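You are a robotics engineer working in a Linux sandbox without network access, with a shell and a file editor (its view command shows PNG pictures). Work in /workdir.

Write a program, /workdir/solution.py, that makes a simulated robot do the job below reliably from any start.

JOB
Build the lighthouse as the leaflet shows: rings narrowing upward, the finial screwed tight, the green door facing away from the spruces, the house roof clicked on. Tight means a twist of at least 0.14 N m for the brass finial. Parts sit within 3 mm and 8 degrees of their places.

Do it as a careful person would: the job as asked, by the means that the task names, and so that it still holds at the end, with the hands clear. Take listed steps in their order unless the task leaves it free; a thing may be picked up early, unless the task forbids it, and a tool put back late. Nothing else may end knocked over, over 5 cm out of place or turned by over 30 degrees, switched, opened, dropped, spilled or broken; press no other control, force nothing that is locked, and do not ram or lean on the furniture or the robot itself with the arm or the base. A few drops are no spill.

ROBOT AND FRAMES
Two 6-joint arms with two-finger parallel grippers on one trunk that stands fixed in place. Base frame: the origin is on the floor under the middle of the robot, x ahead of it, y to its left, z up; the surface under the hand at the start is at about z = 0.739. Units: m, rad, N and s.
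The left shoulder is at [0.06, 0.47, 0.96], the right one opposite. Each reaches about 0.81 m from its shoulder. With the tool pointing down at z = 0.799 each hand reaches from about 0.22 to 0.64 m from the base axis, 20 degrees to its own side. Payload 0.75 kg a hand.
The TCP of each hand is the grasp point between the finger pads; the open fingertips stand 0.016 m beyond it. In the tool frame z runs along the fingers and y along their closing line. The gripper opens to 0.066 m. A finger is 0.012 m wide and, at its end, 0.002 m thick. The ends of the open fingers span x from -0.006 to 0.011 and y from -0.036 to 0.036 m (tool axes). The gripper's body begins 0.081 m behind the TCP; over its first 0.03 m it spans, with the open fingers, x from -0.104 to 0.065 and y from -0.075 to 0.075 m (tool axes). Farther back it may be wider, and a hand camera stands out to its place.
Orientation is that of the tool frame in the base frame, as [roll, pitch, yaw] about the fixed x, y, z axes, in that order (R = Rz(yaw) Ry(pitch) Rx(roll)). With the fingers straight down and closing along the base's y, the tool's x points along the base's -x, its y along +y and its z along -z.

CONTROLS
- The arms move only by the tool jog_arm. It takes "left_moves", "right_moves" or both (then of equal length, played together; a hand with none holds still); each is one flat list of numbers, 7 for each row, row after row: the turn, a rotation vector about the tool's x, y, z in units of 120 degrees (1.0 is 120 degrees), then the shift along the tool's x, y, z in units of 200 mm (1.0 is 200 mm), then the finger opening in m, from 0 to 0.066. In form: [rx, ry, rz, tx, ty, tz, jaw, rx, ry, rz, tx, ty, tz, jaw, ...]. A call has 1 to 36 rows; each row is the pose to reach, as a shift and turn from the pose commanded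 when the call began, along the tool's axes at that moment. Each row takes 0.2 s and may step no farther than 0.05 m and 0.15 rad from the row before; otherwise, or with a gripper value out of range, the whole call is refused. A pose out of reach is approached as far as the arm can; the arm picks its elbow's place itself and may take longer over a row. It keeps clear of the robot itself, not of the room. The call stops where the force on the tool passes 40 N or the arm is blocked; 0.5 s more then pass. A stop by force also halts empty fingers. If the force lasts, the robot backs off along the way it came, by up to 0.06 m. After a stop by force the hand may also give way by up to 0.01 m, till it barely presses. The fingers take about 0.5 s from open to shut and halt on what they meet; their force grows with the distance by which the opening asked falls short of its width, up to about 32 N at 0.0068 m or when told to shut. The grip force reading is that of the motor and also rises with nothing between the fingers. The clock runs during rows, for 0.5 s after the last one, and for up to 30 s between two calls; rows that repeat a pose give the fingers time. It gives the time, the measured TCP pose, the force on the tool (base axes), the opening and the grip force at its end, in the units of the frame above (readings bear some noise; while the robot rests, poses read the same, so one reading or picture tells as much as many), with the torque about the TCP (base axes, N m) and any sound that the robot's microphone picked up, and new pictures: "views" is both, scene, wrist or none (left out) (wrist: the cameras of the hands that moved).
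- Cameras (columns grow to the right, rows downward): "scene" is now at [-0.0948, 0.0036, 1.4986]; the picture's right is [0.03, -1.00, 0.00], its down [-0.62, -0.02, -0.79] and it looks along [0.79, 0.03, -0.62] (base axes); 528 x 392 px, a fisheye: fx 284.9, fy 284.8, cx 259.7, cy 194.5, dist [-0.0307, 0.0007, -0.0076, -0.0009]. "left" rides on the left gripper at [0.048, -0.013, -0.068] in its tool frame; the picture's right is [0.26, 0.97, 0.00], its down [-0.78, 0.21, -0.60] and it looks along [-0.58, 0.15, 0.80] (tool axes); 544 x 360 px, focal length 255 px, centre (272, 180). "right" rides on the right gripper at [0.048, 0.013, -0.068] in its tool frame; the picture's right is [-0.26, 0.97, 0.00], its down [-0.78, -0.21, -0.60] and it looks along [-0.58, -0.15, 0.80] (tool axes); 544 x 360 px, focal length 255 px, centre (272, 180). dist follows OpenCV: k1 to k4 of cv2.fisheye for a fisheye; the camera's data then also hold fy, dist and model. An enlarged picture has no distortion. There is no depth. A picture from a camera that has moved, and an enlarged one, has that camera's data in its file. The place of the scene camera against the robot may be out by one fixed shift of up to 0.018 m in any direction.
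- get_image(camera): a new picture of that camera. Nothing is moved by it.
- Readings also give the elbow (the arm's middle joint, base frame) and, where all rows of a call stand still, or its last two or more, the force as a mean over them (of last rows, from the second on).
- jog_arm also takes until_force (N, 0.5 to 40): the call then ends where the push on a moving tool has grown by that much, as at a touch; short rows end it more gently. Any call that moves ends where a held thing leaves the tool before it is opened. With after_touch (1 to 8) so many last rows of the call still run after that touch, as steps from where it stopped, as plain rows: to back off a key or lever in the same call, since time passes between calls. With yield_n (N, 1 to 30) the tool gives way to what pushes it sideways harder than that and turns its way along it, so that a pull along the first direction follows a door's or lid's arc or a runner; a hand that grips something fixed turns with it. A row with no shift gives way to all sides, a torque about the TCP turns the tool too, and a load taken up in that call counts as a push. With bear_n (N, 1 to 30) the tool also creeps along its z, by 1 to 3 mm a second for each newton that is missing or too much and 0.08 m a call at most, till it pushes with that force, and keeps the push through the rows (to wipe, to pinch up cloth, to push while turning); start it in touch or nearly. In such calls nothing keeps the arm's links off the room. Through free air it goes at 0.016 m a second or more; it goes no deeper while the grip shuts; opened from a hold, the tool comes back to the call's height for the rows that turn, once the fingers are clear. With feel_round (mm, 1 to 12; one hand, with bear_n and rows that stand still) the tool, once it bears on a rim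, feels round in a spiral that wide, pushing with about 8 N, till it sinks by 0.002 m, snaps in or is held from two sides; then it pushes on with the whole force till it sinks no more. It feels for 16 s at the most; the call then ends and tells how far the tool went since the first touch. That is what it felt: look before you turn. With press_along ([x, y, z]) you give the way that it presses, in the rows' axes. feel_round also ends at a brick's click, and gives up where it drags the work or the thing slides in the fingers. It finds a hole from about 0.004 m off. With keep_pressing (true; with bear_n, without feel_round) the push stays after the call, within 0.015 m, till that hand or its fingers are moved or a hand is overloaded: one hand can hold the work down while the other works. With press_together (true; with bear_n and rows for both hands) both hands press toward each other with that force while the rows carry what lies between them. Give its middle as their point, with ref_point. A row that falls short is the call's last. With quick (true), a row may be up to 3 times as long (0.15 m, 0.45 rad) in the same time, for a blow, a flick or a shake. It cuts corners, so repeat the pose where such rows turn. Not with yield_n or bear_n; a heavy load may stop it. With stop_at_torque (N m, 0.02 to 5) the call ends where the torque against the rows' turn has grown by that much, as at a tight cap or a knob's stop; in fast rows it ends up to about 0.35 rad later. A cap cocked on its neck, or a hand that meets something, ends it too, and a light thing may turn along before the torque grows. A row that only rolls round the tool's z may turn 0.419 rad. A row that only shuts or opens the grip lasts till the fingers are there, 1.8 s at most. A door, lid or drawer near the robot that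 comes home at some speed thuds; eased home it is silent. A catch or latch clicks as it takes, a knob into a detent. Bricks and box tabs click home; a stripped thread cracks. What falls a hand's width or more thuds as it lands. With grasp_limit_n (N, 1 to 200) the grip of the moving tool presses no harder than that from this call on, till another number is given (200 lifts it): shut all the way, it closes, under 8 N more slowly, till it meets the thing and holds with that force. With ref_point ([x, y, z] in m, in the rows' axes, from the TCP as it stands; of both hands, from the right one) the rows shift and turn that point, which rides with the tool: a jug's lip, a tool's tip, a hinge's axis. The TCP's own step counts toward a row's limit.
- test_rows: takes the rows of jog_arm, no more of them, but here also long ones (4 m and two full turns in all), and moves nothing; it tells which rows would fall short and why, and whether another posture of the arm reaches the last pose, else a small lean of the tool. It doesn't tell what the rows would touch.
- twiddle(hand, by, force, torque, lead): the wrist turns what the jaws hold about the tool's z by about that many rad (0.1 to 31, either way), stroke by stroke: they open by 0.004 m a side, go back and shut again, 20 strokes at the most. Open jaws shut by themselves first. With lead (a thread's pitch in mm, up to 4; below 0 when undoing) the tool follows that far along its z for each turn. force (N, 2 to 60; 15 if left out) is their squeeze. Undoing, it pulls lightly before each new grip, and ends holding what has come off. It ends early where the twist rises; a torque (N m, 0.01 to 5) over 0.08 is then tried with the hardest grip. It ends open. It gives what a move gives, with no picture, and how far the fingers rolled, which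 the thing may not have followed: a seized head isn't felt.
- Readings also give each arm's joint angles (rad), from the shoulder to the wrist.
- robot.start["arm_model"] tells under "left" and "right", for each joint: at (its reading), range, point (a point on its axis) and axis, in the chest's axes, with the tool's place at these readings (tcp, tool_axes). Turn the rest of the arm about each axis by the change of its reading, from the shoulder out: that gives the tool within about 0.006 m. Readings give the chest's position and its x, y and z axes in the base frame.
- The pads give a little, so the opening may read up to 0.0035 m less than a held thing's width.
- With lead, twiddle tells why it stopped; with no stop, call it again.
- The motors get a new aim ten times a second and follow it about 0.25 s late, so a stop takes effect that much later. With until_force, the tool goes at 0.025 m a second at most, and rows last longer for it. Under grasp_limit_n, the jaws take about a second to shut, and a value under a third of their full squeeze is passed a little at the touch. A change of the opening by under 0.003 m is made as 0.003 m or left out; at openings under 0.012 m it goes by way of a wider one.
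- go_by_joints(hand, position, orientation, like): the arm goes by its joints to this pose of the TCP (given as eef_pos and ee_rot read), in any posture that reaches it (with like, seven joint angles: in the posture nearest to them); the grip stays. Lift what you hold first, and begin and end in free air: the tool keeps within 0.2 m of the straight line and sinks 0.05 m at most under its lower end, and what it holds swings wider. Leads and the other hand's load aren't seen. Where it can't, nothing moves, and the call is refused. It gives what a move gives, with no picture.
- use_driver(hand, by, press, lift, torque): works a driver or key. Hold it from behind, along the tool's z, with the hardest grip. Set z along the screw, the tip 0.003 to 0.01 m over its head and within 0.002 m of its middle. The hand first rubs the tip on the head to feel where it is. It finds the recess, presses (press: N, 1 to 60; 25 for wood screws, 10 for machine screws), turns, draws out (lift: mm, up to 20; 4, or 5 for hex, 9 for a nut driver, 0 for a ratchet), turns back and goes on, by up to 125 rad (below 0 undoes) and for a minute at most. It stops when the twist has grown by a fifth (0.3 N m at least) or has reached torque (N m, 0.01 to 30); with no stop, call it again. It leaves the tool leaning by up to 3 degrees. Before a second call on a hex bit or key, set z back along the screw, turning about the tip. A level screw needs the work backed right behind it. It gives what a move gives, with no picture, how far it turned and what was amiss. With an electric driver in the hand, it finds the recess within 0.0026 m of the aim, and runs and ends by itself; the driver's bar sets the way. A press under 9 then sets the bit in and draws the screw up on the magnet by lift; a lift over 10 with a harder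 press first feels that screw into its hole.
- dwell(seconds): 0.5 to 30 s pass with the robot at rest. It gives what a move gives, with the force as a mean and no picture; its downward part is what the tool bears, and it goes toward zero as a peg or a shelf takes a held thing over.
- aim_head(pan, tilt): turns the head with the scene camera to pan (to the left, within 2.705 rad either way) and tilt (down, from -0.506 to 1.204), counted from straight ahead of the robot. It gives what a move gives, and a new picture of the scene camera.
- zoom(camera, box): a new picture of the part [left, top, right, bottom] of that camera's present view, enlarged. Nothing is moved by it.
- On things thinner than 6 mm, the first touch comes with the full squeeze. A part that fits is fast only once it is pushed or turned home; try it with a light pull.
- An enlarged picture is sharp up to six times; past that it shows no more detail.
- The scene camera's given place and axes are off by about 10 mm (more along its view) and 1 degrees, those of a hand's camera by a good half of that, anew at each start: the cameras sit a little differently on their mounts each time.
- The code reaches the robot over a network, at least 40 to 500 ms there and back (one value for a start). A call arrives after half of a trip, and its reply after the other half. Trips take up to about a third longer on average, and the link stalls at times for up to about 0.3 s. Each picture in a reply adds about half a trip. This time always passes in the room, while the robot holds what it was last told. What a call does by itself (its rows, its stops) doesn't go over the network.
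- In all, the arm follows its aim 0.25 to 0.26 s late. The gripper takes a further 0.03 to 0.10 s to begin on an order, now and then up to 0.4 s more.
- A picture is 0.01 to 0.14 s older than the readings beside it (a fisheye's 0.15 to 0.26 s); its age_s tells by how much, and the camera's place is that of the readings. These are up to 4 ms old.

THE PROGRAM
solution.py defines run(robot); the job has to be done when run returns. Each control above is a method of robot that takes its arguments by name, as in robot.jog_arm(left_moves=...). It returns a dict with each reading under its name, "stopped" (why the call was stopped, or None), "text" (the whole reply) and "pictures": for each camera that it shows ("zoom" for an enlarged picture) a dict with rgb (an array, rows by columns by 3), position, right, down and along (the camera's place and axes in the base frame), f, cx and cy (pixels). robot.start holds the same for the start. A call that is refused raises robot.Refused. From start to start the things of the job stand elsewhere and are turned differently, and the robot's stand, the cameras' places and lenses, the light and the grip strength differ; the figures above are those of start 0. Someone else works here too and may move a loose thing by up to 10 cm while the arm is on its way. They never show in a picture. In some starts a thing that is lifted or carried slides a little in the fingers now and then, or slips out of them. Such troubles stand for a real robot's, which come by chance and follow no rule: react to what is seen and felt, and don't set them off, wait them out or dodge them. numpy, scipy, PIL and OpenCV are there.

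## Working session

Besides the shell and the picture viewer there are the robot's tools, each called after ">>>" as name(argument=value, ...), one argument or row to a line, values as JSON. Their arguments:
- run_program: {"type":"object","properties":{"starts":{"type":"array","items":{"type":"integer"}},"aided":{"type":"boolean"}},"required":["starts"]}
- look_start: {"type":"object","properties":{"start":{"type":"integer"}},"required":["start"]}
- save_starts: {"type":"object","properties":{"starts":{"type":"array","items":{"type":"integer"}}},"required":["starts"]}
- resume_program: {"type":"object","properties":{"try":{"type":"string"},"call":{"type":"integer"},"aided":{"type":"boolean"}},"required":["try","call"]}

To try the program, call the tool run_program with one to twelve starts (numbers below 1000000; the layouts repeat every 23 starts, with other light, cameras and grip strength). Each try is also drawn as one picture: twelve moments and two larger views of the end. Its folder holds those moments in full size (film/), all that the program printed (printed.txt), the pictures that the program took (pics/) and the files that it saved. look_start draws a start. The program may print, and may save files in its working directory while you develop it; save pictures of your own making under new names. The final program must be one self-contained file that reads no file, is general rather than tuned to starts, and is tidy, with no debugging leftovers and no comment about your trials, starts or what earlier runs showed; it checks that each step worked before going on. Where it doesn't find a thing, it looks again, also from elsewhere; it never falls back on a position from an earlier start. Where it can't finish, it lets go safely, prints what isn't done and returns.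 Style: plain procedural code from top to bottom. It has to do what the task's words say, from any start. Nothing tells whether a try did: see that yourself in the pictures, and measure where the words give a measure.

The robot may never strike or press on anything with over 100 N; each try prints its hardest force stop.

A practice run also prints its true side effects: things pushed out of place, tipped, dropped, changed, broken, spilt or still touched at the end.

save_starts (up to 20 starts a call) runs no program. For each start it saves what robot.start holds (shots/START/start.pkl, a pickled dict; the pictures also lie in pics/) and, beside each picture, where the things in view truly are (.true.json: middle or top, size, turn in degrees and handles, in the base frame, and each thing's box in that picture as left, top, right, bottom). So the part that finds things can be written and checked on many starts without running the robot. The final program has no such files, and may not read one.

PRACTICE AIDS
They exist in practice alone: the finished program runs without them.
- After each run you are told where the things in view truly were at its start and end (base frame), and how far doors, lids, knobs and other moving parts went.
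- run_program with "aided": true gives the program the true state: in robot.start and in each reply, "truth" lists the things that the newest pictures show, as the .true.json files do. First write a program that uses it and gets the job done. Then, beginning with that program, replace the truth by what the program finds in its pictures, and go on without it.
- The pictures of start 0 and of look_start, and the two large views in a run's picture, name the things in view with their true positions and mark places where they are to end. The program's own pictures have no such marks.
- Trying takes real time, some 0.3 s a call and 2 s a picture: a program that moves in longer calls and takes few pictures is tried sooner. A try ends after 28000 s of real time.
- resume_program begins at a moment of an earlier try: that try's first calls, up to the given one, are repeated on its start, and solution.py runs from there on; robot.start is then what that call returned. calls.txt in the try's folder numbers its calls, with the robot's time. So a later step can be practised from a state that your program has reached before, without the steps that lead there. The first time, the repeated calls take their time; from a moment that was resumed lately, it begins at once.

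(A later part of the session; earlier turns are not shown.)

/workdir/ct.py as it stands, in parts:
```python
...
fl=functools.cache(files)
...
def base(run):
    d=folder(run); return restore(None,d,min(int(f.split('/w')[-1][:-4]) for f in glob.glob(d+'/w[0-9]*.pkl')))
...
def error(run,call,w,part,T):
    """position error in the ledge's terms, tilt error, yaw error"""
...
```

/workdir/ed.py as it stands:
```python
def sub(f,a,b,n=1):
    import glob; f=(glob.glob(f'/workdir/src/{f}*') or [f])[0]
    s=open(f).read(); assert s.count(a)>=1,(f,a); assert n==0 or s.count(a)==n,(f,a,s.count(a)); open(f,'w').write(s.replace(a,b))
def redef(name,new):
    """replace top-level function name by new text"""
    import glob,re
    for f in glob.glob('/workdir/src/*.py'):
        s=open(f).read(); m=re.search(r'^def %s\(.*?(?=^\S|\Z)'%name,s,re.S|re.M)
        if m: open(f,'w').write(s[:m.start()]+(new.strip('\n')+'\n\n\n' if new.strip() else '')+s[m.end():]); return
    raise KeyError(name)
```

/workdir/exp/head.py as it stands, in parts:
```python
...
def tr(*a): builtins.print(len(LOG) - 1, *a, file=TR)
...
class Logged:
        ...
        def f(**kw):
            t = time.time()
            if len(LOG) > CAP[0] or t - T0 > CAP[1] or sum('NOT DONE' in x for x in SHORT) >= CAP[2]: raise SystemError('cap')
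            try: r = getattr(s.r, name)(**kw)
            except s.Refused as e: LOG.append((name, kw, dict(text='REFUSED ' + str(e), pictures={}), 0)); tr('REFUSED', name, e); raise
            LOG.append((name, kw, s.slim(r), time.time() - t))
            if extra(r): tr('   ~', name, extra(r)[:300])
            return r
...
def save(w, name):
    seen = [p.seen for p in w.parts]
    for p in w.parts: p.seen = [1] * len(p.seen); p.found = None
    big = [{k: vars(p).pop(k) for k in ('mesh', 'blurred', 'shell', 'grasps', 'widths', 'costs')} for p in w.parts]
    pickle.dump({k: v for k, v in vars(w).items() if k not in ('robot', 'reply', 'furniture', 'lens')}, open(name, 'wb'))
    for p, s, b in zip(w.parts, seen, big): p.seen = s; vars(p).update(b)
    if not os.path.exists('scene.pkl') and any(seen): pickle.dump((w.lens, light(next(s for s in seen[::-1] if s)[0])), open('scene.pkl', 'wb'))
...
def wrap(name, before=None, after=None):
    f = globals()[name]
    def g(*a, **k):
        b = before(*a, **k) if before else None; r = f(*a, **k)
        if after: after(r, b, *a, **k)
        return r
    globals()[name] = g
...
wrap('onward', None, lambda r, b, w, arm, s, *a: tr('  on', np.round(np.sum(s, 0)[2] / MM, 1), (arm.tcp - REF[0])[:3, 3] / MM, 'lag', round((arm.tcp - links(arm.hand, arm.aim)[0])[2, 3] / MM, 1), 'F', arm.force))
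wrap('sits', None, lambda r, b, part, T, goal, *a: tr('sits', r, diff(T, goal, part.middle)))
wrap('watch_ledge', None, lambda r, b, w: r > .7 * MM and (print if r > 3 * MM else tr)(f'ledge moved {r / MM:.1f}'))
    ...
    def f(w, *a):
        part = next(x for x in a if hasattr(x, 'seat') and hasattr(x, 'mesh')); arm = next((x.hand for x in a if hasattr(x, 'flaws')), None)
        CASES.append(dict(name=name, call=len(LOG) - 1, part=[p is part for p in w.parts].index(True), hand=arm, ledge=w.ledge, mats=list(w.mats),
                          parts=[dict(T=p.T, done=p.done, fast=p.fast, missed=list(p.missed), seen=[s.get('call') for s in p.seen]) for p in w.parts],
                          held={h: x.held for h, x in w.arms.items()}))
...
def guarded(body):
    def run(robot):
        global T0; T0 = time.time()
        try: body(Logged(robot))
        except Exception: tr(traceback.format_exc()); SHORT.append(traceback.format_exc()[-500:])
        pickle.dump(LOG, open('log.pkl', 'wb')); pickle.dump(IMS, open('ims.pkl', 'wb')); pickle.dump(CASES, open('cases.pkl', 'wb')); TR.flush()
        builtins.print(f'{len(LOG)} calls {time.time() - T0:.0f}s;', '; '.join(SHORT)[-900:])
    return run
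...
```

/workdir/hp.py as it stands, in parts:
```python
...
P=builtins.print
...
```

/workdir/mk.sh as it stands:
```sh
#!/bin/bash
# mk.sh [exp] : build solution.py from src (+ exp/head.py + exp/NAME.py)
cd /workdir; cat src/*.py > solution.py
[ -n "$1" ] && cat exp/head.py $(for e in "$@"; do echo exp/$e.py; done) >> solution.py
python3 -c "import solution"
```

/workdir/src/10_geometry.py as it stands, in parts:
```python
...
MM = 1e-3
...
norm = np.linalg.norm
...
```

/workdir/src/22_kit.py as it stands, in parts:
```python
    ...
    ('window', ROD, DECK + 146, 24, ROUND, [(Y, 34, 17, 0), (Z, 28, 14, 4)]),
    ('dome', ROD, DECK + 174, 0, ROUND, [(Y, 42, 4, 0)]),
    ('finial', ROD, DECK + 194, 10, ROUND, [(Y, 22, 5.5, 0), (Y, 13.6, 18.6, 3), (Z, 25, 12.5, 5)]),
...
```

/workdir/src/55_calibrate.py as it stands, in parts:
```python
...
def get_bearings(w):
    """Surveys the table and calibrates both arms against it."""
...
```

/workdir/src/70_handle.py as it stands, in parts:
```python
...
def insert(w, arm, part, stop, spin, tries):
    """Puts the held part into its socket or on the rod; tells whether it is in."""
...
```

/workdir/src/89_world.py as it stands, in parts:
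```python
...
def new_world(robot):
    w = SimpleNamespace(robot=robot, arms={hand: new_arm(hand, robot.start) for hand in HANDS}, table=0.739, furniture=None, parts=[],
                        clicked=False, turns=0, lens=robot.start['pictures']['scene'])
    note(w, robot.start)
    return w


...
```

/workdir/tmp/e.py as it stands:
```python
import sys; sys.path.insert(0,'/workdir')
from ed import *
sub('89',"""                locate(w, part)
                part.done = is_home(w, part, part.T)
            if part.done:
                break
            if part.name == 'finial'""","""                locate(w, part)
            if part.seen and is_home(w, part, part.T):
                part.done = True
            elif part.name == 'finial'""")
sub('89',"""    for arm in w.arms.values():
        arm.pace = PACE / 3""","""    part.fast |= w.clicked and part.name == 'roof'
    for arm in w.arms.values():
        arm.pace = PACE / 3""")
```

View /workdir/tmp/a.png

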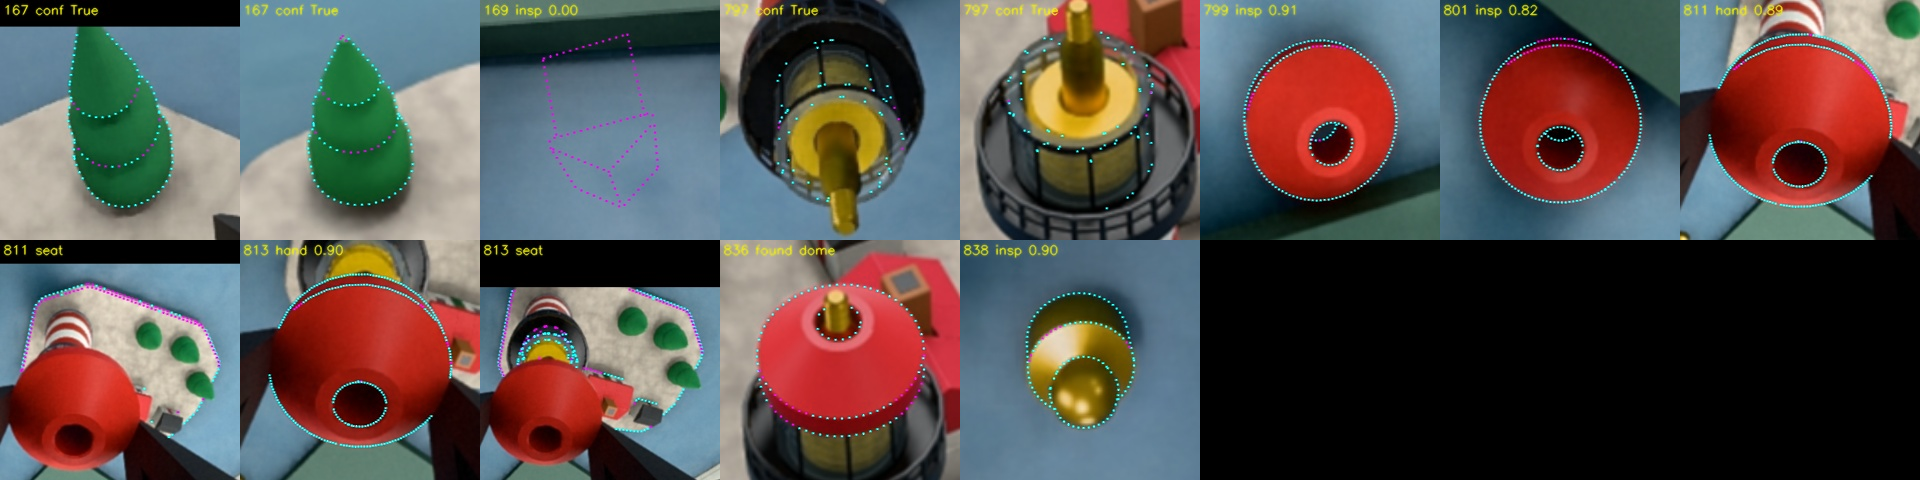

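```bash
cd /workdir && python3 - <<'E'
from ed import *
sub('22',"[(Y, 42, 4, 0)]","[(Y, 42, 3, 0)]")
sub('exp/head.py',"wrap('sits', None, lambda r, b, part, T, goal, *a: tr(","wrap('sits', None, lambda r, b, part, T, goal, *a: norm((T - goal)[:3, 3]) < .04 and tr(")
E
cat > exp/bear.py <<'E'
def body(robot):
    w = new_world(robot); get_bearings(w); save(w, f'w{len(LOG) - 1}.pkl')
run = guarded(body)
E
cat > tmp/b1.py <<'E'
# b1.py RUNPREFIX : calibration + detection against truth
import sys; sys.path.insert(0,'/workdir')
from ct import *
import re
for d in sorted(glob.glob(f'/workdir/runs/{sys.argv[1]}*')):
    run=os.path.basename(d)
    if not glob.glob(d+'/w[0-9]*.pkl'): P(run,'NO STATE'); continue
    w=base(run); k=min(int(f.split('/w')[-1][:-4]) for f in glob.glob(d+'/w[0-9]*.pkl')); L=fl(run)[1]; p=next(l[2]['pictures']['zoom'] for l in L if 'zoom' in l[2]['pictures'])
    T=open(d+'/trace.txt').read().split('=====')[0]; sup=re.findall(r'found .*?(None|[\d.]+)\n',T); out=[]
    for q in w.parts:
        if q.T is None: out.append(f'{q.name} MISSING'); continue
        e=error(run,k,w,q,q.T) if 'truth' in L[0][2] else None
        if e is not None and (norm(e[:3])>6 or abs(e[3])>12 or abs(e[4])>6): out.append(f'{q.name} {np.round(e).astype(int).tolist()}')
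    P(run,k,'head',np.round((w.head[:3,3]-p['position'])/MM).astype(int),'minsup',min(sup),'plans',*re.findall(r'plan \D*? ([\d.]+|inf) ',T),'|',*out)
E
./mk.sh bear
```

```text
(no output)
```

>>> run_program(
  starts=[12,13,14,15,16,17,18,19,20,21,22],
  aided=true,
)

```text
start 12: the program ran to its end; ended at 185 s after 84 calls; force stops 0; side effects: none; picture: runs/028_start12/film.png
truly, at the start (base frame, m): granite ledge middle [0.559, 0.025, 0.842], turned 123.0 degrees; tower plinth middle [0.493, 0.243, 0.758], turned 5.0 degrees; large red ring middle [0.567, 0.31, 0.762], turned -92.0 degrees; large white ring middle [0.424, 0.421, 0.745], turned -98.0 degrees; medium red ring middle [0.646, 0.229, 0.762], turned -92.0 degrees; medium white ring middle [0.481, 0.336, 0.762], turned 86.0 degrees; small red ring middle [0.714, 0.379, 0.745], turned -123.0 degrees; small white ring middle [0.59, 0.21, 0.762], turned -96.0 degrees; railed gallery middle [0.515, 0.403, 0.761], turned -154.0 degrees; amber lens middle [0.457, -0.263, 0.763], turned -173.0 degrees; lantern window middle [0.394, -0.241, 0.748], turned -150.0 degrees; lantern dome middle [0.649, 0.307, 0.761], turned -92.0 degrees; keeper house middle [0.571, -0.201, 0.769], turned -92.0 degrees; brick chimney middle [0.474, -0.19, 0.768], turned 136.0 degrees; oil shed middle [0.443, -0.409, 0.753], turned -103.0 degrees; toy spruce middle [0.666, -0.157, 0.77], turned 9.0 degrees
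truly, at the end (base frame, m): granite ledge middle [0.559, 0.025, 0.842], turned 123.0 degrees; tower plinth middle [0.493, 0.243, 0.758], turned 5.0 degrees; large red ring middle [0.567, 0.31, 0.762], turned -92.0 degrees; large white ring middle [0.424, 0.421, 0.745], turned -98.0 degrees; medium red ring middle [0.646, 0.229, 0.762], turned -92.0 degrees; medium white ring middle [0.481, 0.336, 0.762], turned 86.0 degrees; small red ring middle [0.714, 0.379, 0.745], turned -123.0 degrees; small white ring middle [0.59, 0.21, 0.762], turned -96.0 degrees; railed gallery middle [0.515, 0.403, 0.761], turned -154.0 degrees; amber lens middle [0.457, -0.263, 0.763], turned -173.0 degrees; lantern window middle [0.394, -0.241, 0.748], turned -150.0 degrees; lantern dome middle [0.649, 0.307, 0.761], turned -92.0 degrees; keeper house middle [0.571, -0.201, 0.769], turned -92.0 degrees; oil shed middle [0.443, -0.409, 0.753], turned -103.0 degrees; toy spruce middle [0.666, -0.157, 0.77], turned 9.0 degrees; toy spruce middle [0.639, -0.25, 0.775], turned -92.0 degrees
85 calls 366s;

start 13: the program ran to its end; ended at 197 s after 86 calls; force stops 0; side effects: none; picture: runs/028_start13/film.png
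truly, at the start (base frame, m): granite ledge middle [0.477, 0.033, 0.844], turned -91.0 degrees; tower plinth middle [0.441, 0.228, 0.757], turned 22.0 degrees; large red ring middle [0.544, 0.317, 0.761], turned -94.0 degrees; large white ring middle [0.414, 0.412, 0.756], turned 34.0 degrees; medium red ring middle [0.631, 0.161, 0.744], turned -124.0 degrees; medium white ring middle [0.405, 0.328, 0.754], turned 74.0 degrees; small red ring middle [0.7, 0.375, 0.753], turned 68.0 degrees; small white ring middle [0.654, 0.242, 0.761], turned 59.0 degrees; railed gallery middle [0.55, 0.398, 0.761], turned -94.0 degrees; amber lens middle [0.341, -0.206, 0.746], turned 32.0 degrees; lantern window middle [0.346, -0.237, 0.747], turned 177.0 degrees; lantern dome middle [0.629, 0.311, 0.761], turned -94.0 degrees; keeper house middle [0.48, -0.182, 0.768], turned -70.0 degrees; brick chimney middle [0.425, -0.291, 0.767], turned -115.0 degrees; oil shed middle [0.504, -0.405, 0.752], turned 175.0 degrees; toy spruce middle [0.544, -0.136, 0.769], turned -43.0 degrees
truly, at the end (base frame, m): granite ledge middle [0.477, 0.033, 0.844], turned -91.0 degrees; tower plinth middle [0.441, 0.228, 0.757], turned 22.0 degrees; large red ring middle [0.544, 0.317, 0.761], turned -94.0 degrees; large white ring middle [0.414, 0.412, 0.756], turned 34.0 degrees; medium red ring middle [0.631, 0.161, 0.744], turned -124.0 degrees; medium white ring middle [0.405, 0.328, 0.754], turned 74.0 degrees; small red ring middle [0.7, 0.375, 0.753], turned 68.0 degrees; small white ring middle [0.654, 0.242, 0.761], turned 59.0 degrees; railed gallery middle [0.55, 0.398, 0.761], turned -94.0 degrees; amber lens middle [0.341, -0.206, 0.746], turned 32.0 degrees; lantern window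 middle [0.346, -0.237, 0.747], turned 177.0 degrees; lantern dome middle [0.629, 0.311, 0.761], turned -94.0 degrees; keeper house middle [0.48, -0.182, 0.768], turned -70.0 degrees; oil shed middle [0.504, -0.405, 0.752], turned 175.0 degrees; toy spruce middle [0.544, -0.136, 0.769], turned -43.0 degrees; toy spruce middle [0.391, -0.124, 0.769], turned -7.0 degrees
87 calls 395s;

start 14: the program ran to its end; ended at 196 s after 86 calls; force stops 0; side effects: none; picture: runs/028_start14/film.png
truly, at the start (base frame, m): granite ledge middle [0.521, 0.008, 0.855], turned -171.0 degrees; tower plinth middle [0.41, 0.206, 0.769], turned -134.0 degrees; large red ring middle [0.495, 0.265, 0.773], turned -56.0 degrees; large white ring middle [0.391, 0.405, 0.773], turned -128.0 degrees; medium red ring middle [0.598, 0.32, 0.773], turned 84.0 degrees; medium white ring middle [0.37, 0.326, 0.756], turned 138.0 degrees; small red ring middle [0.664, 0.394, 0.765], turned 102.0 degrees; small white ring middle [0.556, 0.163, 0.756], turned 55.0 degrees; railed gallery middle [0.512, 0.392, 0.773], turned -84.0 degrees; amber lens middle [0.394, -0.238, 0.758], turned -66.0 degrees; lantern window middle [0.409, -0.273, 0.76], turned 33.0 degrees; lantern dome middle [0.634, 0.183, 0.756], turned 5.0 degrees; keeper house middle [0.6, -0.181, 0.781], turned 27.0 degrees; brick chimney middle [0.447, -0.377, 0.762], turned 159.0 degrees; oil shed middle [0.569, -0.449, 0.761], turned 108.0 degrees; toy spruce middle [0.728, -0.157, 0.77], turned 128.0 degrees
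truly, at the end (base frame, m): granite ledge middle [0.521, 0.008, 0.855], turned -171.0 degrees; tower plinth middle [0.41, 0.206, 0.769], turned -134.0 degrees; large red ring middle [0.495, 0.265, 0.773], turned -56.0 degrees; large white ring middle [0.391, 0.405, 0.773], turned -128.0 degrees; medium red ring middle [0.598, 0.32, 0.773], turned 84.0 degrees; medium white ring middle [0.37, 0.326, 0.756], turned 138.0 degrees; small red ring middle [0.664, 0.394, 0.765], turned 102.0 degrees; small white ring middle [0.556, 0.163, 0.756], turned 55.0 degrees; railed gallery middle [0.512, 0.392, 0.773], turned -84.0 degrees; amber lens middle [0.394, -0.238, 0.758], turned -66.0 degrees; lantern window middle [0.409, -0.273, 0.76], turned 33.0 degrees; lantern dome middle [0.634, 0.183, 0.756], turned 5.0 degrees; keeper house middle [0.6, -0.181, 0.781], turned 27.0 degrees; oil shed middle [0.569, -0.449, 0.761], turned 108.0 degrees; toy spruce middle [0.728, -0.157, 0.77], turned 128.0 degrees; toy spruce middle [0.678, -0.23, 0.787], turned -84.0 degrees
87 calls 374s;

start 15: the program ran to its end; ended at 179 s after 85 calls; force stops 0; side effects: none; picture: runs/028_start15/film.png
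truly, at the start (base frame, m): granite ledge middle [0.477, -0.006, 0.855], turned -9.0 degrees; tower plinth middle [0.411, 0.172, 0.769], turned 1.0 degrees; large red ring middle [0.527, 0.274, 0.773], turned -89.0 degrees; large white ring middle [0.396, 0.415, 0.764], turned -154.0 degrees; medium red ring middle [0.636, 0.17, 0.773], turned -111.0 degrees; medium white ring middle [0.436, 0.312, 0.773], turned 128.0 degrees; small red ring middle [0.623, 0.358, 0.773], turned 112.0 degrees; small white ring middle [0.503, 0.18, 0.773], turned 168.0 degrees; railed gallery middle [0.518, 0.343, 0.772], turned 115.0 degrees; amber lens middle [0.363, -0.338, 0.757], turned 107.0 degrees; lantern window middle [0.419, -0.24, 0.776], turned -112.0 degrees; lantern dome middle [0.611, 0.275, 0.772], turned -89.0 degrees; keeper house middle [0.58, -0.168, 0.772], turned 113.0 degrees; brick chimney middle [0.361, -0.411, 0.762], turned 41.0 degrees; oil shed middle [0.473, -0.48, 0.76], turned 89.0 degrees; toy spruce middle [0.656, -0.18, 0.781], turned 106.0 degrees
truly, at the end (base frame, m): granite ledge middle [0.477, -0.006, 0.855], turned -9.0 degrees; tower plinth middle [0.411, 0.172, 0.769], turned 1.0 degrees; large red ring middle [0.527, 0.274, 0.773], turned -89.0 degrees; large white ring middle [0.396, 0.415, 0.764], turned -154.0 degrees; medium red ring middle [0.636, 0.17, 0.773], turned -111.0 degrees; medium white ring middle [0.436, 0.312, 0.773], turned 128.0 degrees; small red ring middle [0.623, 0.358, 0.773], turned 112.0 degrees; small white ring middle [0.503, 0.18, 0.773], turned 168.0 degrees; railed gallery middle [0.518, 0.343, 0.772], turned 115.0 degrees; amber lens middle [0.363, -0.338, 0.757], turned 107.0 degrees; lantern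 window middle [0.419, -0.24, 0.776], turned -112.0 degrees; lantern dome middle [0.611, 0.275, 0.772], turned -89.0 degrees; keeper house middle [0.58, -0.168, 0.772], turned 113.0 degrees; brick chimney middle [0.361, -0.411, 0.762], turned 41.0 degrees; oil shed middle [0.473, -0.48, 0.76], turned 89.0 degrees; toy spruce middle [0.656, -0.18, 0.781], turned 106.0 degrees
86 calls 362s;

start 16: the program ran to its end; ended at 177 s after 85 calls; force stops 0; side effects: none; picture: runs/028_start16/film.png
truly, at the start (base frame, m): granite ledge middle [0.522, -0.017, 0.849], turned 4.0 degrees; tower plinth middle [0.483, 0.17, 0.75], turned 82.0 degrees; large red ring middle [0.505, 0.308, 0.771], turned -164.0 degrees; large white ring middle [0.387, 0.431, 0.763], turned -33.0 degrees; medium red ring middle [0.639, 0.173, 0.754], turned 121.0 degrees; medium white ring middle [0.379, 0.268, 0.754], turned 82.0 degrees; small red ring middle [0.637, 0.399, 0.771], turned -138.0 degrees; small white ring middle [0.558, 0.19, 0.763], turned -140.0 degrees; railed gallery middle [0.525, 0.394, 0.77], turned -87.0 degrees; amber lens middle [0.37, -0.202, 0.755], turned -145.0 degrees; lantern window middle [0.396, -0.226, 0.759], turned -85.0 degrees; lantern dome middle [0.631, 0.289, 0.77], turned -77.0 degrees; keeper house middle [0.517, -0.204, 0.777], turned 28.0 degrees; brick chimney middle [0.419, -0.374, 0.76], turned -87.0 degrees; oil shed middle [0.699, -0.339, 0.761], turned -50.0 degrees; toy spruce middle [0.644, -0.181, 0.784], turned -87.0 degrees
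truly, at the end (base frame, m): granite ledge middle [0.522, -0.017, 0.849], turned 4.0 degrees; tower plinth middle [0.483, 0.17, 0.75], turned 82.0 degrees; large red ring middle [0.505, 0.308, 0.771], turned -164.0 degrees; large white ring middle [0.387, 0.431, 0.763], turned -33.0 degrees; medium red ring middle [0.639, 0.173, 0.754], turned 121.0 degrees; medium white ring middle [0.379, 0.268, 0.754], turned 82.0 degrees; small red ring middle [0.637, 0.399, 0.771], turned -138.0 degrees; small white ring middle [0.558, 0.19, 0.763], turned -140.0 degrees; railed gallery middle [0.525, 0.394, 0.77], turned -87.0 degrees; amber lens middle [0.37, -0.202, 0.755], turned -145.0 degrees; lantern window middle [0.396, -0.226, 0.759], turned -85.0 degrees; lantern dome middle [0.631, 0.289, 0.77], turned -77.0 degrees; keeper house middle [0.517, -0.204, 0.777], turned 28.0 degrees; oil shed middle [0.699, -0.339, 0.761], turned -50.0 degrees; toy spruce middle [0.644, -0.181, 0.784], turned -87.0 degrees; toy spruce middle [0.647, -0.236, 0.784], turned -87.0 degrees
86 calls 423s;

start 17: the program ran to its end; ended at 184 s after 86 calls; force stops 0; side effects: none; picture: runs/028_start17/film.png
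truly, at the start (base frame, m): granite ledge middle [0.538, 0.018, 0.841], turned 161.0 degrees; tower plinth middle [0.552, 0.196, 0.757], turned 141.0 degrees; large red ring middle [0.584, 0.294, 0.761], turned -96.0 degrees; large white ring middle [0.46, 0.398, 0.755], turned 121.0 degrees; medium red ring middle [0.632, 0.197, 0.761], turned 174.0 degrees; medium white ring middle [0.502, 0.304, 0.761], turned -96.0 degrees; small red ring middle [0.66, 0.384, 0.761], turned 57.0 degrees; small white ring middle [0.683, 0.115, 0.744], turned 7.0 degrees; railed gallery middle [0.423, 0.318, 0.744], turned 73.0 degrees; amber lens middle [0.34, -0.206, 0.746], turned 74.0 degrees; lantern window middle [0.376, -0.264, 0.747], turned -111.0 degrees; lantern dome middle [0.678, 0.306, 0.761], turned 4.0 degrees; keeper house middle [0.635, -0.323, 0.768], turned 53.0 degrees; brick chimney middle [0.371, -0.311, 0.75], turned -77.0 degrees; oil shed middle [0.487, -0.373, 0.769], turned 157.0 degrees; toy spruce middle [0.631, -0.165, 0.769], turned 117.0 degrees
truly, at the end (base frame, m): granite ledge middle [0.538, 0.018, 0.841], turned 161.0 degrees; tower plinth middle [0.552, 0.196, 0.757], turned 141.0 degrees; large red ring middle [0.584, 0.294, 0.761], turned -96.0 degrees; large white ring middle [0.46, 0.398, 0.755], turned 121.0 degrees; medium red ring middle [0.632, 0.197, 0.761], turned 174.0 degrees; medium white ring middle [0.502, 0.304, 0.761], turned -96.0 degrees; small red ring middle [0.66, 0.384, 0.761], turned 57.0 degrees; small white ring middle [0.683, 0.115, 0.744], turned 7.0 degrees; railed gallery middle [0.423, 0.318, 0.744], turned 73.0 degrees; amber lens middle [0.34, -0.206, 0.746], turned 74.0 degrees; lantern window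 middle [0.376, -0.264, 0.747], turned -111.0 degrees; lantern dome middle [0.678, 0.306, 0.761], turned 4.0 degrees; keeper house middle [0.635, -0.323, 0.768], turned 53.0 degrees; oil shed middle [0.487, -0.373, 0.769], turned 157.0 degrees; toy spruce middle [0.631, -0.165, 0.769], turned 117.0 degrees; toy spruce middle [0.502, -0.144, 0.769], turned -125.0 degrees
87 calls 324s;

start 18: the program did not end by itself; ended at 185 s after 85 calls; force stops 0; side effects: none; picture: runs/028_start18/film.png
truly, at the start (base frame, m): granite ledge middle [0.484, -0.01, 0.84], turned -77.0 degrees; tower plinth middle [0.396, 0.155, 0.755], turned -167.0 degrees; large red ring middle [0.416, 0.287, 0.761], turned -6.0 degrees; large white ring middle [0.36, 0.401, 0.755], turned -26.0 degrees; medium red ring middle [0.55, 0.225, 0.761], turned -167.0 degrees; medium white ring middle [0.328, 0.293, 0.744], turned -82.0 degrees; small red ring middle [0.631, 0.348, 0.744], turned -83.0 degrees; small white ring middle [0.483, 0.18, 0.761], turned 36.0 degrees; railed gallery middle [0.475, 0.365, 0.76], turned -83.0 degrees; amber lens middle [0.404, -0.246, 0.745], turned -6.0 degrees; lantern window middle [0.388, -0.409, 0.747], turned 9.0 degrees; lantern dome middle [0.543, 0.304, 0.76], turned 156.0 degrees; keeper house middle [0.499, -0.282, 0.768], turned 69.0 degrees; brick chimney middle [0.363, -0.307, 0.75], turned 32.0 degrees; oil shed middle [0.63, -0.393, 0.768], turned -11.0 degrees; toy spruce middle [0.552, -0.138, 0.751], turned -7.0 degrees
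truly, at the end (base frame, m): granite ledge middle [0.484, -0.01, 0.84], turned -77.0 degrees; tower plinth middle [0.396, 0.155, 0.755], turned -167.0 degrees; large red ring middle [0.416, 0.287, 0.761], turned -6.0 degrees; large white ring middle [0.36, 0.401, 0.755], turned -26.0 degrees; medium red ring middle [0.55, 0.225, 0.761], turned -167.0 degrees; medium white ring middle [0.328, 0.293, 0.744], turned -82.0 degrees; small red ring middle [0.631, 0.348, 0.744], turned -83.0 degrees; small white ring middle [0.483, 0.18, 0.761], turned 36.0 degrees; railed gallery middle [0.475, 0.365, 0.76], turned -83.0 degrees; amber lens middle [0.404, -0.246, 0.745], turned -6.0 degrees; lantern window middle [0.388, -0.409, 0.747], turned 9.0 degrees; lantern dome middle [0.543, 0.304, 0.76], turned 156.0 degrees; keeper house middle [0.499, -0.282, 0.768], turned 69.0 degrees; oil shed middle [0.63, -0.393, 0.768], turned -11.0 degrees; toy spruce middle [0.552, -0.138, 0.751], turned -7.0 degrees; toy spruce middle [0.429, -0.134, 0.745], turned 38.0 degrees

start 19: the program ran to its end; ended at 183 s after 85 calls; force stops 0; side effects: none; picture: runs/028_start19/film.png
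truly, at the start (base frame, m): granite ledge middle [0.523, -0.04, 0.85], turned -174.0 degrees; tower plinth middle [0.422, 0.166, 0.762], turned -111.0 degrees; large red ring middle [0.548, 0.265, 0.768], turned -88.0 degrees; large white ring middle [0.393, 0.405, 0.751], turned 11.0 degrees; medium red ring middle [0.599, 0.107, 0.751], turned 152.0 degrees; medium white ring middle [0.453, 0.269, 0.768], turned -54.0 degrees; small red ring middle [0.607, 0.345, 0.768], turned 102.0 degrees; small white ring middle [0.511, 0.17, 0.768], turned -176.0 degrees; railed gallery middle [0.545, 0.345, 0.768], turned -88.0 degrees; amber lens middle [0.38, -0.253, 0.752], turned 73.0 degrees; lantern window middle [0.424, -0.342, 0.754], turned -45.0 degrees; lantern dome middle [0.612, 0.226, 0.768], turned 154.0 degrees; keeper house middle [0.547, -0.249, 0.775], turned 20.0 degrees; brick chimney middle [0.453, -0.285, 0.774], turned -106.0 degrees; oil shed middle [0.633, -0.46, 0.759], turned 13.0 degrees; toy spruce middle [0.598, -0.185, 0.776], turned 25.0 degrees
truly, at the end (base frame, m): granite ledge middle [0.523, -0.04, 0.85], turned -174.0 degrees; tower plinth middle [0.422, 0.166, 0.762], turned -111.0 degrees; large red ring middle [0.548, 0.265, 0.768], turned -88.0 degrees; large white ring middle [0.393, 0.405, 0.751], turned 11.0 degrees; medium red ring middle [0.599, 0.107, 0.751], turned 152.0 degrees; medium white ring middle [0.453, 0.269, 0.768], turned -54.0 degrees; small red ring middle [0.607, 0.345, 0.768], turned 102.0 degrees; small white ring middle [0.511, 0.17, 0.768], turned -176.0 degrees; railed gallery middle [0.545, 0.345, 0.768], turned -88.0 degrees; amber lens middle [0.38, -0.253, 0.752], turned 73.0 degrees; lantern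 dome middle [0.612, 0.226, 0.768], turned 154.0 degrees; keeper house middle [0.547, -0.249, 0.775], turned 20.0 degrees; oil shed middle [0.633, -0.46, 0.759], turned 13.0 degrees; toy spruce middle [0.598, -0.185, 0.776], turned 25.0 degrees; toy spruce middle [0.435, -0.189, 0.776], turned -57.0 degrees; toy spruce middle [0.667, -0.345, 0.782], turned -88.0 degrees
86 calls 351s;

start 20: the program ran to its end; ended at 212 s after 86 calls; force stops 0; side effects: none; picture: runs/028_start20/film.png
truly, at the start (base frame, m): granite ledge middle [0.515, 0.029, 0.853], turned -96.0 degrees; tower plinth middle [0.43, 0.243, 0.762], turned 149.0 degrees; large red ring middle [0.574, 0.319, 0.772], turned -96.0 degrees; large white ring middle [0.494, 0.459, 0.767], turned -6.0 degrees; medium red ring middle [0.624, 0.178, 0.765], turned -125.0 degrees; medium white ring middle [0.469, 0.336, 0.772], turned -94.0 degrees; small red ring middle [0.676, 0.443, 0.764], turned -172.0 degrees; small white ring middle [0.545, 0.189, 0.764], turned 117.0 degrees; railed gallery middle [0.401, 0.33, 0.754], turned -97.0 degrees; amber lens middle [0.416, -0.216, 0.774], turned -149.0 degrees; lantern window middle [0.35, -0.179, 0.758], turned 131.0 degrees; lantern dome middle [0.639, 0.31, 0.772], turned -48.0 degrees; keeper house middle [0.496, -0.194, 0.779], turned -144.0 degrees; brick chimney middle [0.362, -0.303, 0.761], turned 147.0 degrees; oil shed middle [0.494, -0.351, 0.78], turned -171.0 degrees; toy spruce middle [0.446, -0.112, 0.78], turned 87.0 degrees
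truly, at the end (base frame, m): granite ledge middle [0.515, 0.029, 0.853], turned -96.0 degrees; tower plinth middle [0.43, 0.243, 0.762], turned 149.0 degrees; large red ring middle [0.574, 0.319, 0.772], turned -96.0 degrees; large white ring middle [0.494, 0.459, 0.767], turned -6.0 degrees; medium red ring middle [0.624, 0.178, 0.765], turned -125.0 degrees; medium white ring middle [0.469, 0.336, 0.772], turned -94.0 degrees; small red ring middle [0.676, 0.443, 0.764], turned -172.0 degrees; small white ring middle [0.545, 0.189, 0.764], turned 117.0 degrees; railed gallery middle [0.401, 0.33, 0.754], turned -97.0 degrees; amber lens middle [0.416, -0.216, 0.774], turned -149.0 degrees; lantern window middle [0.35, -0.179, 0.758], turned 131.0 degrees; lantern dome middle [0.639, 0.31, 0.772], turned -48.0 degrees; keeper house middle [0.496, -0.194, 0.779], turned -144.0 degrees; oil shed middle [0.494, -0.351, 0.78], turned -171.0 degrees; toy spruce middle [0.446, -0.112, 0.78], turned 87.0 degrees; toy spruce middle [0.645, -0.276, 0.78], turned -178.0 degrees
87 calls 394s;

start 21: the program ran to its end; ended at 200 s after 84 calls; force stops 0; side effects: none; picture: runs/028_start21/film.png
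truly, at the start (base frame, m): granite ledge middle [0.526, 0.058, 0.838], turned -90.0 degrees; tower plinth middle [0.457, 0.231, 0.755], turned -31.0 degrees; large red ring middle [0.596, 0.232, 0.76], turned 57.0 degrees; large white ring middle [0.41, 0.462, 0.752], turned -29.0 degrees; medium red ring middle [0.658, 0.331, 0.754], turned -16.0 degrees; medium white ring middle [0.381, 0.32, 0.743], turned -60.0 degrees; small red ring middle [0.609, 0.459, 0.753], turned -66.0 degrees; small white ring middle [0.529, 0.253, 0.76], turned -89.0 degrees; railed gallery middle [0.526, 0.408, 0.759], turned -89.0 degrees; amber lens middle [0.359, -0.219, 0.744], turned 41.0 degrees; lantern window middle [0.398, -0.299, 0.746], turned 83.0 degrees; lantern dome middle [0.456, 0.337, 0.759], turned 10.0 degrees; keeper house middle [0.488, -0.262, 0.766], turned 178.0 degrees; brick chimney middle [0.462, -0.196, 0.766], turned -77.0 degrees; oil shed middle [0.679, -0.357, 0.75], turned -102.0 degrees; toy spruce middle [0.585, -0.119, 0.767], turned 112.0 degrees
truly, at the end (base frame, m): granite ledge middle [0.526, 0.058, 0.838], turned -90.0 degrees; tower plinth middle [0.457, 0.231, 0.755], turned -31.0 degrees; large red ring middle [0.596, 0.232, 0.76], turned 57.0 degrees; large white ring middle [0.41, 0.462, 0.752], turned -29.0 degrees; medium red ring middle [0.658, 0.331, 0.754], turned -16.0 degrees; medium white ring middle [0.381, 0.32, 0.743], turned -60.0 degrees; small red ring middle [0.609, 0.459, 0.753], turned -66.0 degrees; small white ring middle [0.529, 0.253, 0.76], turned -89.0 degrees; railed gallery middle [0.526, 0.408, 0.759], turned -89.0 degrees; amber lens middle [0.359, -0.219, 0.744], turned 41.0 degrees; lantern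 dome middle [0.456, 0.337, 0.759], turned 10.0 degrees; keeper house middle [0.488, -0.262, 0.766], turned 178.0 degrees; oil shed middle [0.679, -0.357, 0.75], turned -102.0 degrees; toy spruce middle [0.585, -0.119, 0.767], turned 112.0 degrees; toy spruce middle [0.667, -0.127, 0.767], turned -74.0 degrees; toy spruce middle [0.729, -0.22, 0.745], turned -80.0 degrees
85 calls 363s;

start 22: the program ran to its end; ended at 208 s after 85 calls; force stops 0; side effects: none; picture: runs/028_start22/film.png
truly, at the start (base frame, m): granite ledge middle [0.562, 0.004, 0.838], turned -15.0 degrees; tower plinth middle [0.447, 0.202, 0.755], turned 41.0 degrees; large red ring middle [0.573, 0.304, 0.759], turned -94.0 degrees; large white ring middle [0.456, 0.43, 0.755], turned 41.0 degrees; medium red ring middle [0.647, 0.17, 0.753], turned 107.0 degrees; medium white ring middle [0.42, 0.286, 0.742], turned -175.0 degrees; small red ring middle [0.708, 0.309, 0.752], turned 70.0 degrees; small white ring middle [0.568, 0.226, 0.759], turned -94.0 degrees; railed gallery middle [0.579, 0.382, 0.758], turned -94.0 degrees; amber lens middle [0.396, -0.2, 0.744], turned -70.0 degrees; lantern window middle [0.369, -0.311, 0.745], turned -103.0 degrees; lantern dome middle [0.504, 0.312, 0.759], turned 112.0 degrees; keeper house middle [0.494, -0.204, 0.766], turned 178.0 degrees; brick chimney middle [0.395, -0.251, 0.748], turned -79.0 degrees; oil shed middle [0.557, -0.399, 0.766], turned -22.0 degrees; toy spruce middle [0.579, -0.148, 0.767], turned -92.0 degrees
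truly, at the end (base frame, m): granite ledge middle [0.562, 0.004, 0.838], turned -15.0 degrees; tower plinth middle [0.447, 0.202, 0.755], turned 41.0 degrees; large red ring middle [0.573, 0.304, 0.759], turned -94.0 degrees; large white ring middle [0.456, 0.43, 0.755], turned 41.0 degrees; medium red ring middle [0.647, 0.17, 0.753], turned 107.0 degrees; medium white ring middle [0.42, 0.286, 0.742], turned -175.0 degrees; small red ring middle [0.708, 0.309, 0.752], turned 70.0 degrees; small white ring middle [0.568, 0.226, 0.759], turned -94.0 degrees; railed gallery middle [0.579, 0.382, 0.758], turned -94.0 degrees; amber lens middle [0.396, -0.2, 0.744], turned -70.0 degrees; lantern window middle [0.369, -0.311, 0.745], turned -103.0 degrees; lantern dome middle [0.504, 0.312, 0.759], turned 112.0 degrees; keeper house middle [0.494, -0.204, 0.766], turned 178.0 degrees; oil shed middle [0.557, -0.399, 0.766], turned -22.0 degrees; toy spruce middle [0.579, -0.148, 0.767], turned -92.0 degrees; toy spruce middle [0.656, -0.15, 0.767], turned -150.0 degrees
86 calls 413s;
```

```bash
cd /workdir; python3 tmp/b1.py 028
```

```text
028_start12 84 head [  3 -12  -1] minsup 0.80 plans 14.7 1.2 1.8 2.6 4.6 3.8 |
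028_start13 86 head [ -1 -13 -17] minsup 0.76 plans 2.0 1.8 1.0 0.7 0.8 1.0 | medium red ring MISSING small red ring MISSING
028_start14 86 head [-11  -6   7] minsup 0.59 plans 5.3 1.1 1.2 6.7 2.7 3.6 | spruce [-5, 1, 5, 1, 0] lens [1, 0, 0, -180, 0]
028_start15 85 head [ 7 -4 -8] minsup 0.81 plans 1.1 1.6 3.0 1.7 3.4 4.0 |
028_start16 85 head [11 11 -3] minsup 0.72 plans 1.5 2.8 4.8 3.0 7.1 1.5 | plinth [1, 0, -2, 176, 0]
028_start17 86 head [3 2 2] minsup 0.77 plans 7.2 1.4 0.8 1.0 1.7 4.2 |
028_start18 NO STATE
028_start19 85 head [-19 -11 -11] minsup 0.77 plans 2.4 0.9 1.0 0.6 1.2 2.1 |
028_start20 86 head [-4 -2  3] minsup 0.79 plans 1.9 2.8 1.4 0.9 1.0 2.0 | shed [6, 0, -1, 0, 1] large white ring [-7, 1, 1, -1, 0] small red ring [-4, 5, 1, -1, 0]
028_start21 84 head [  5   1 -12] minsup 0.80 plans 2.2 5.1 1.7 8.0 1.4 2.4 |
028_start22 85 head [  7 -10   2] minsup 0.80 plans 1.1 4.6 inf inf inf 1.9 | house [0, 0, 0, 0, 180]
```

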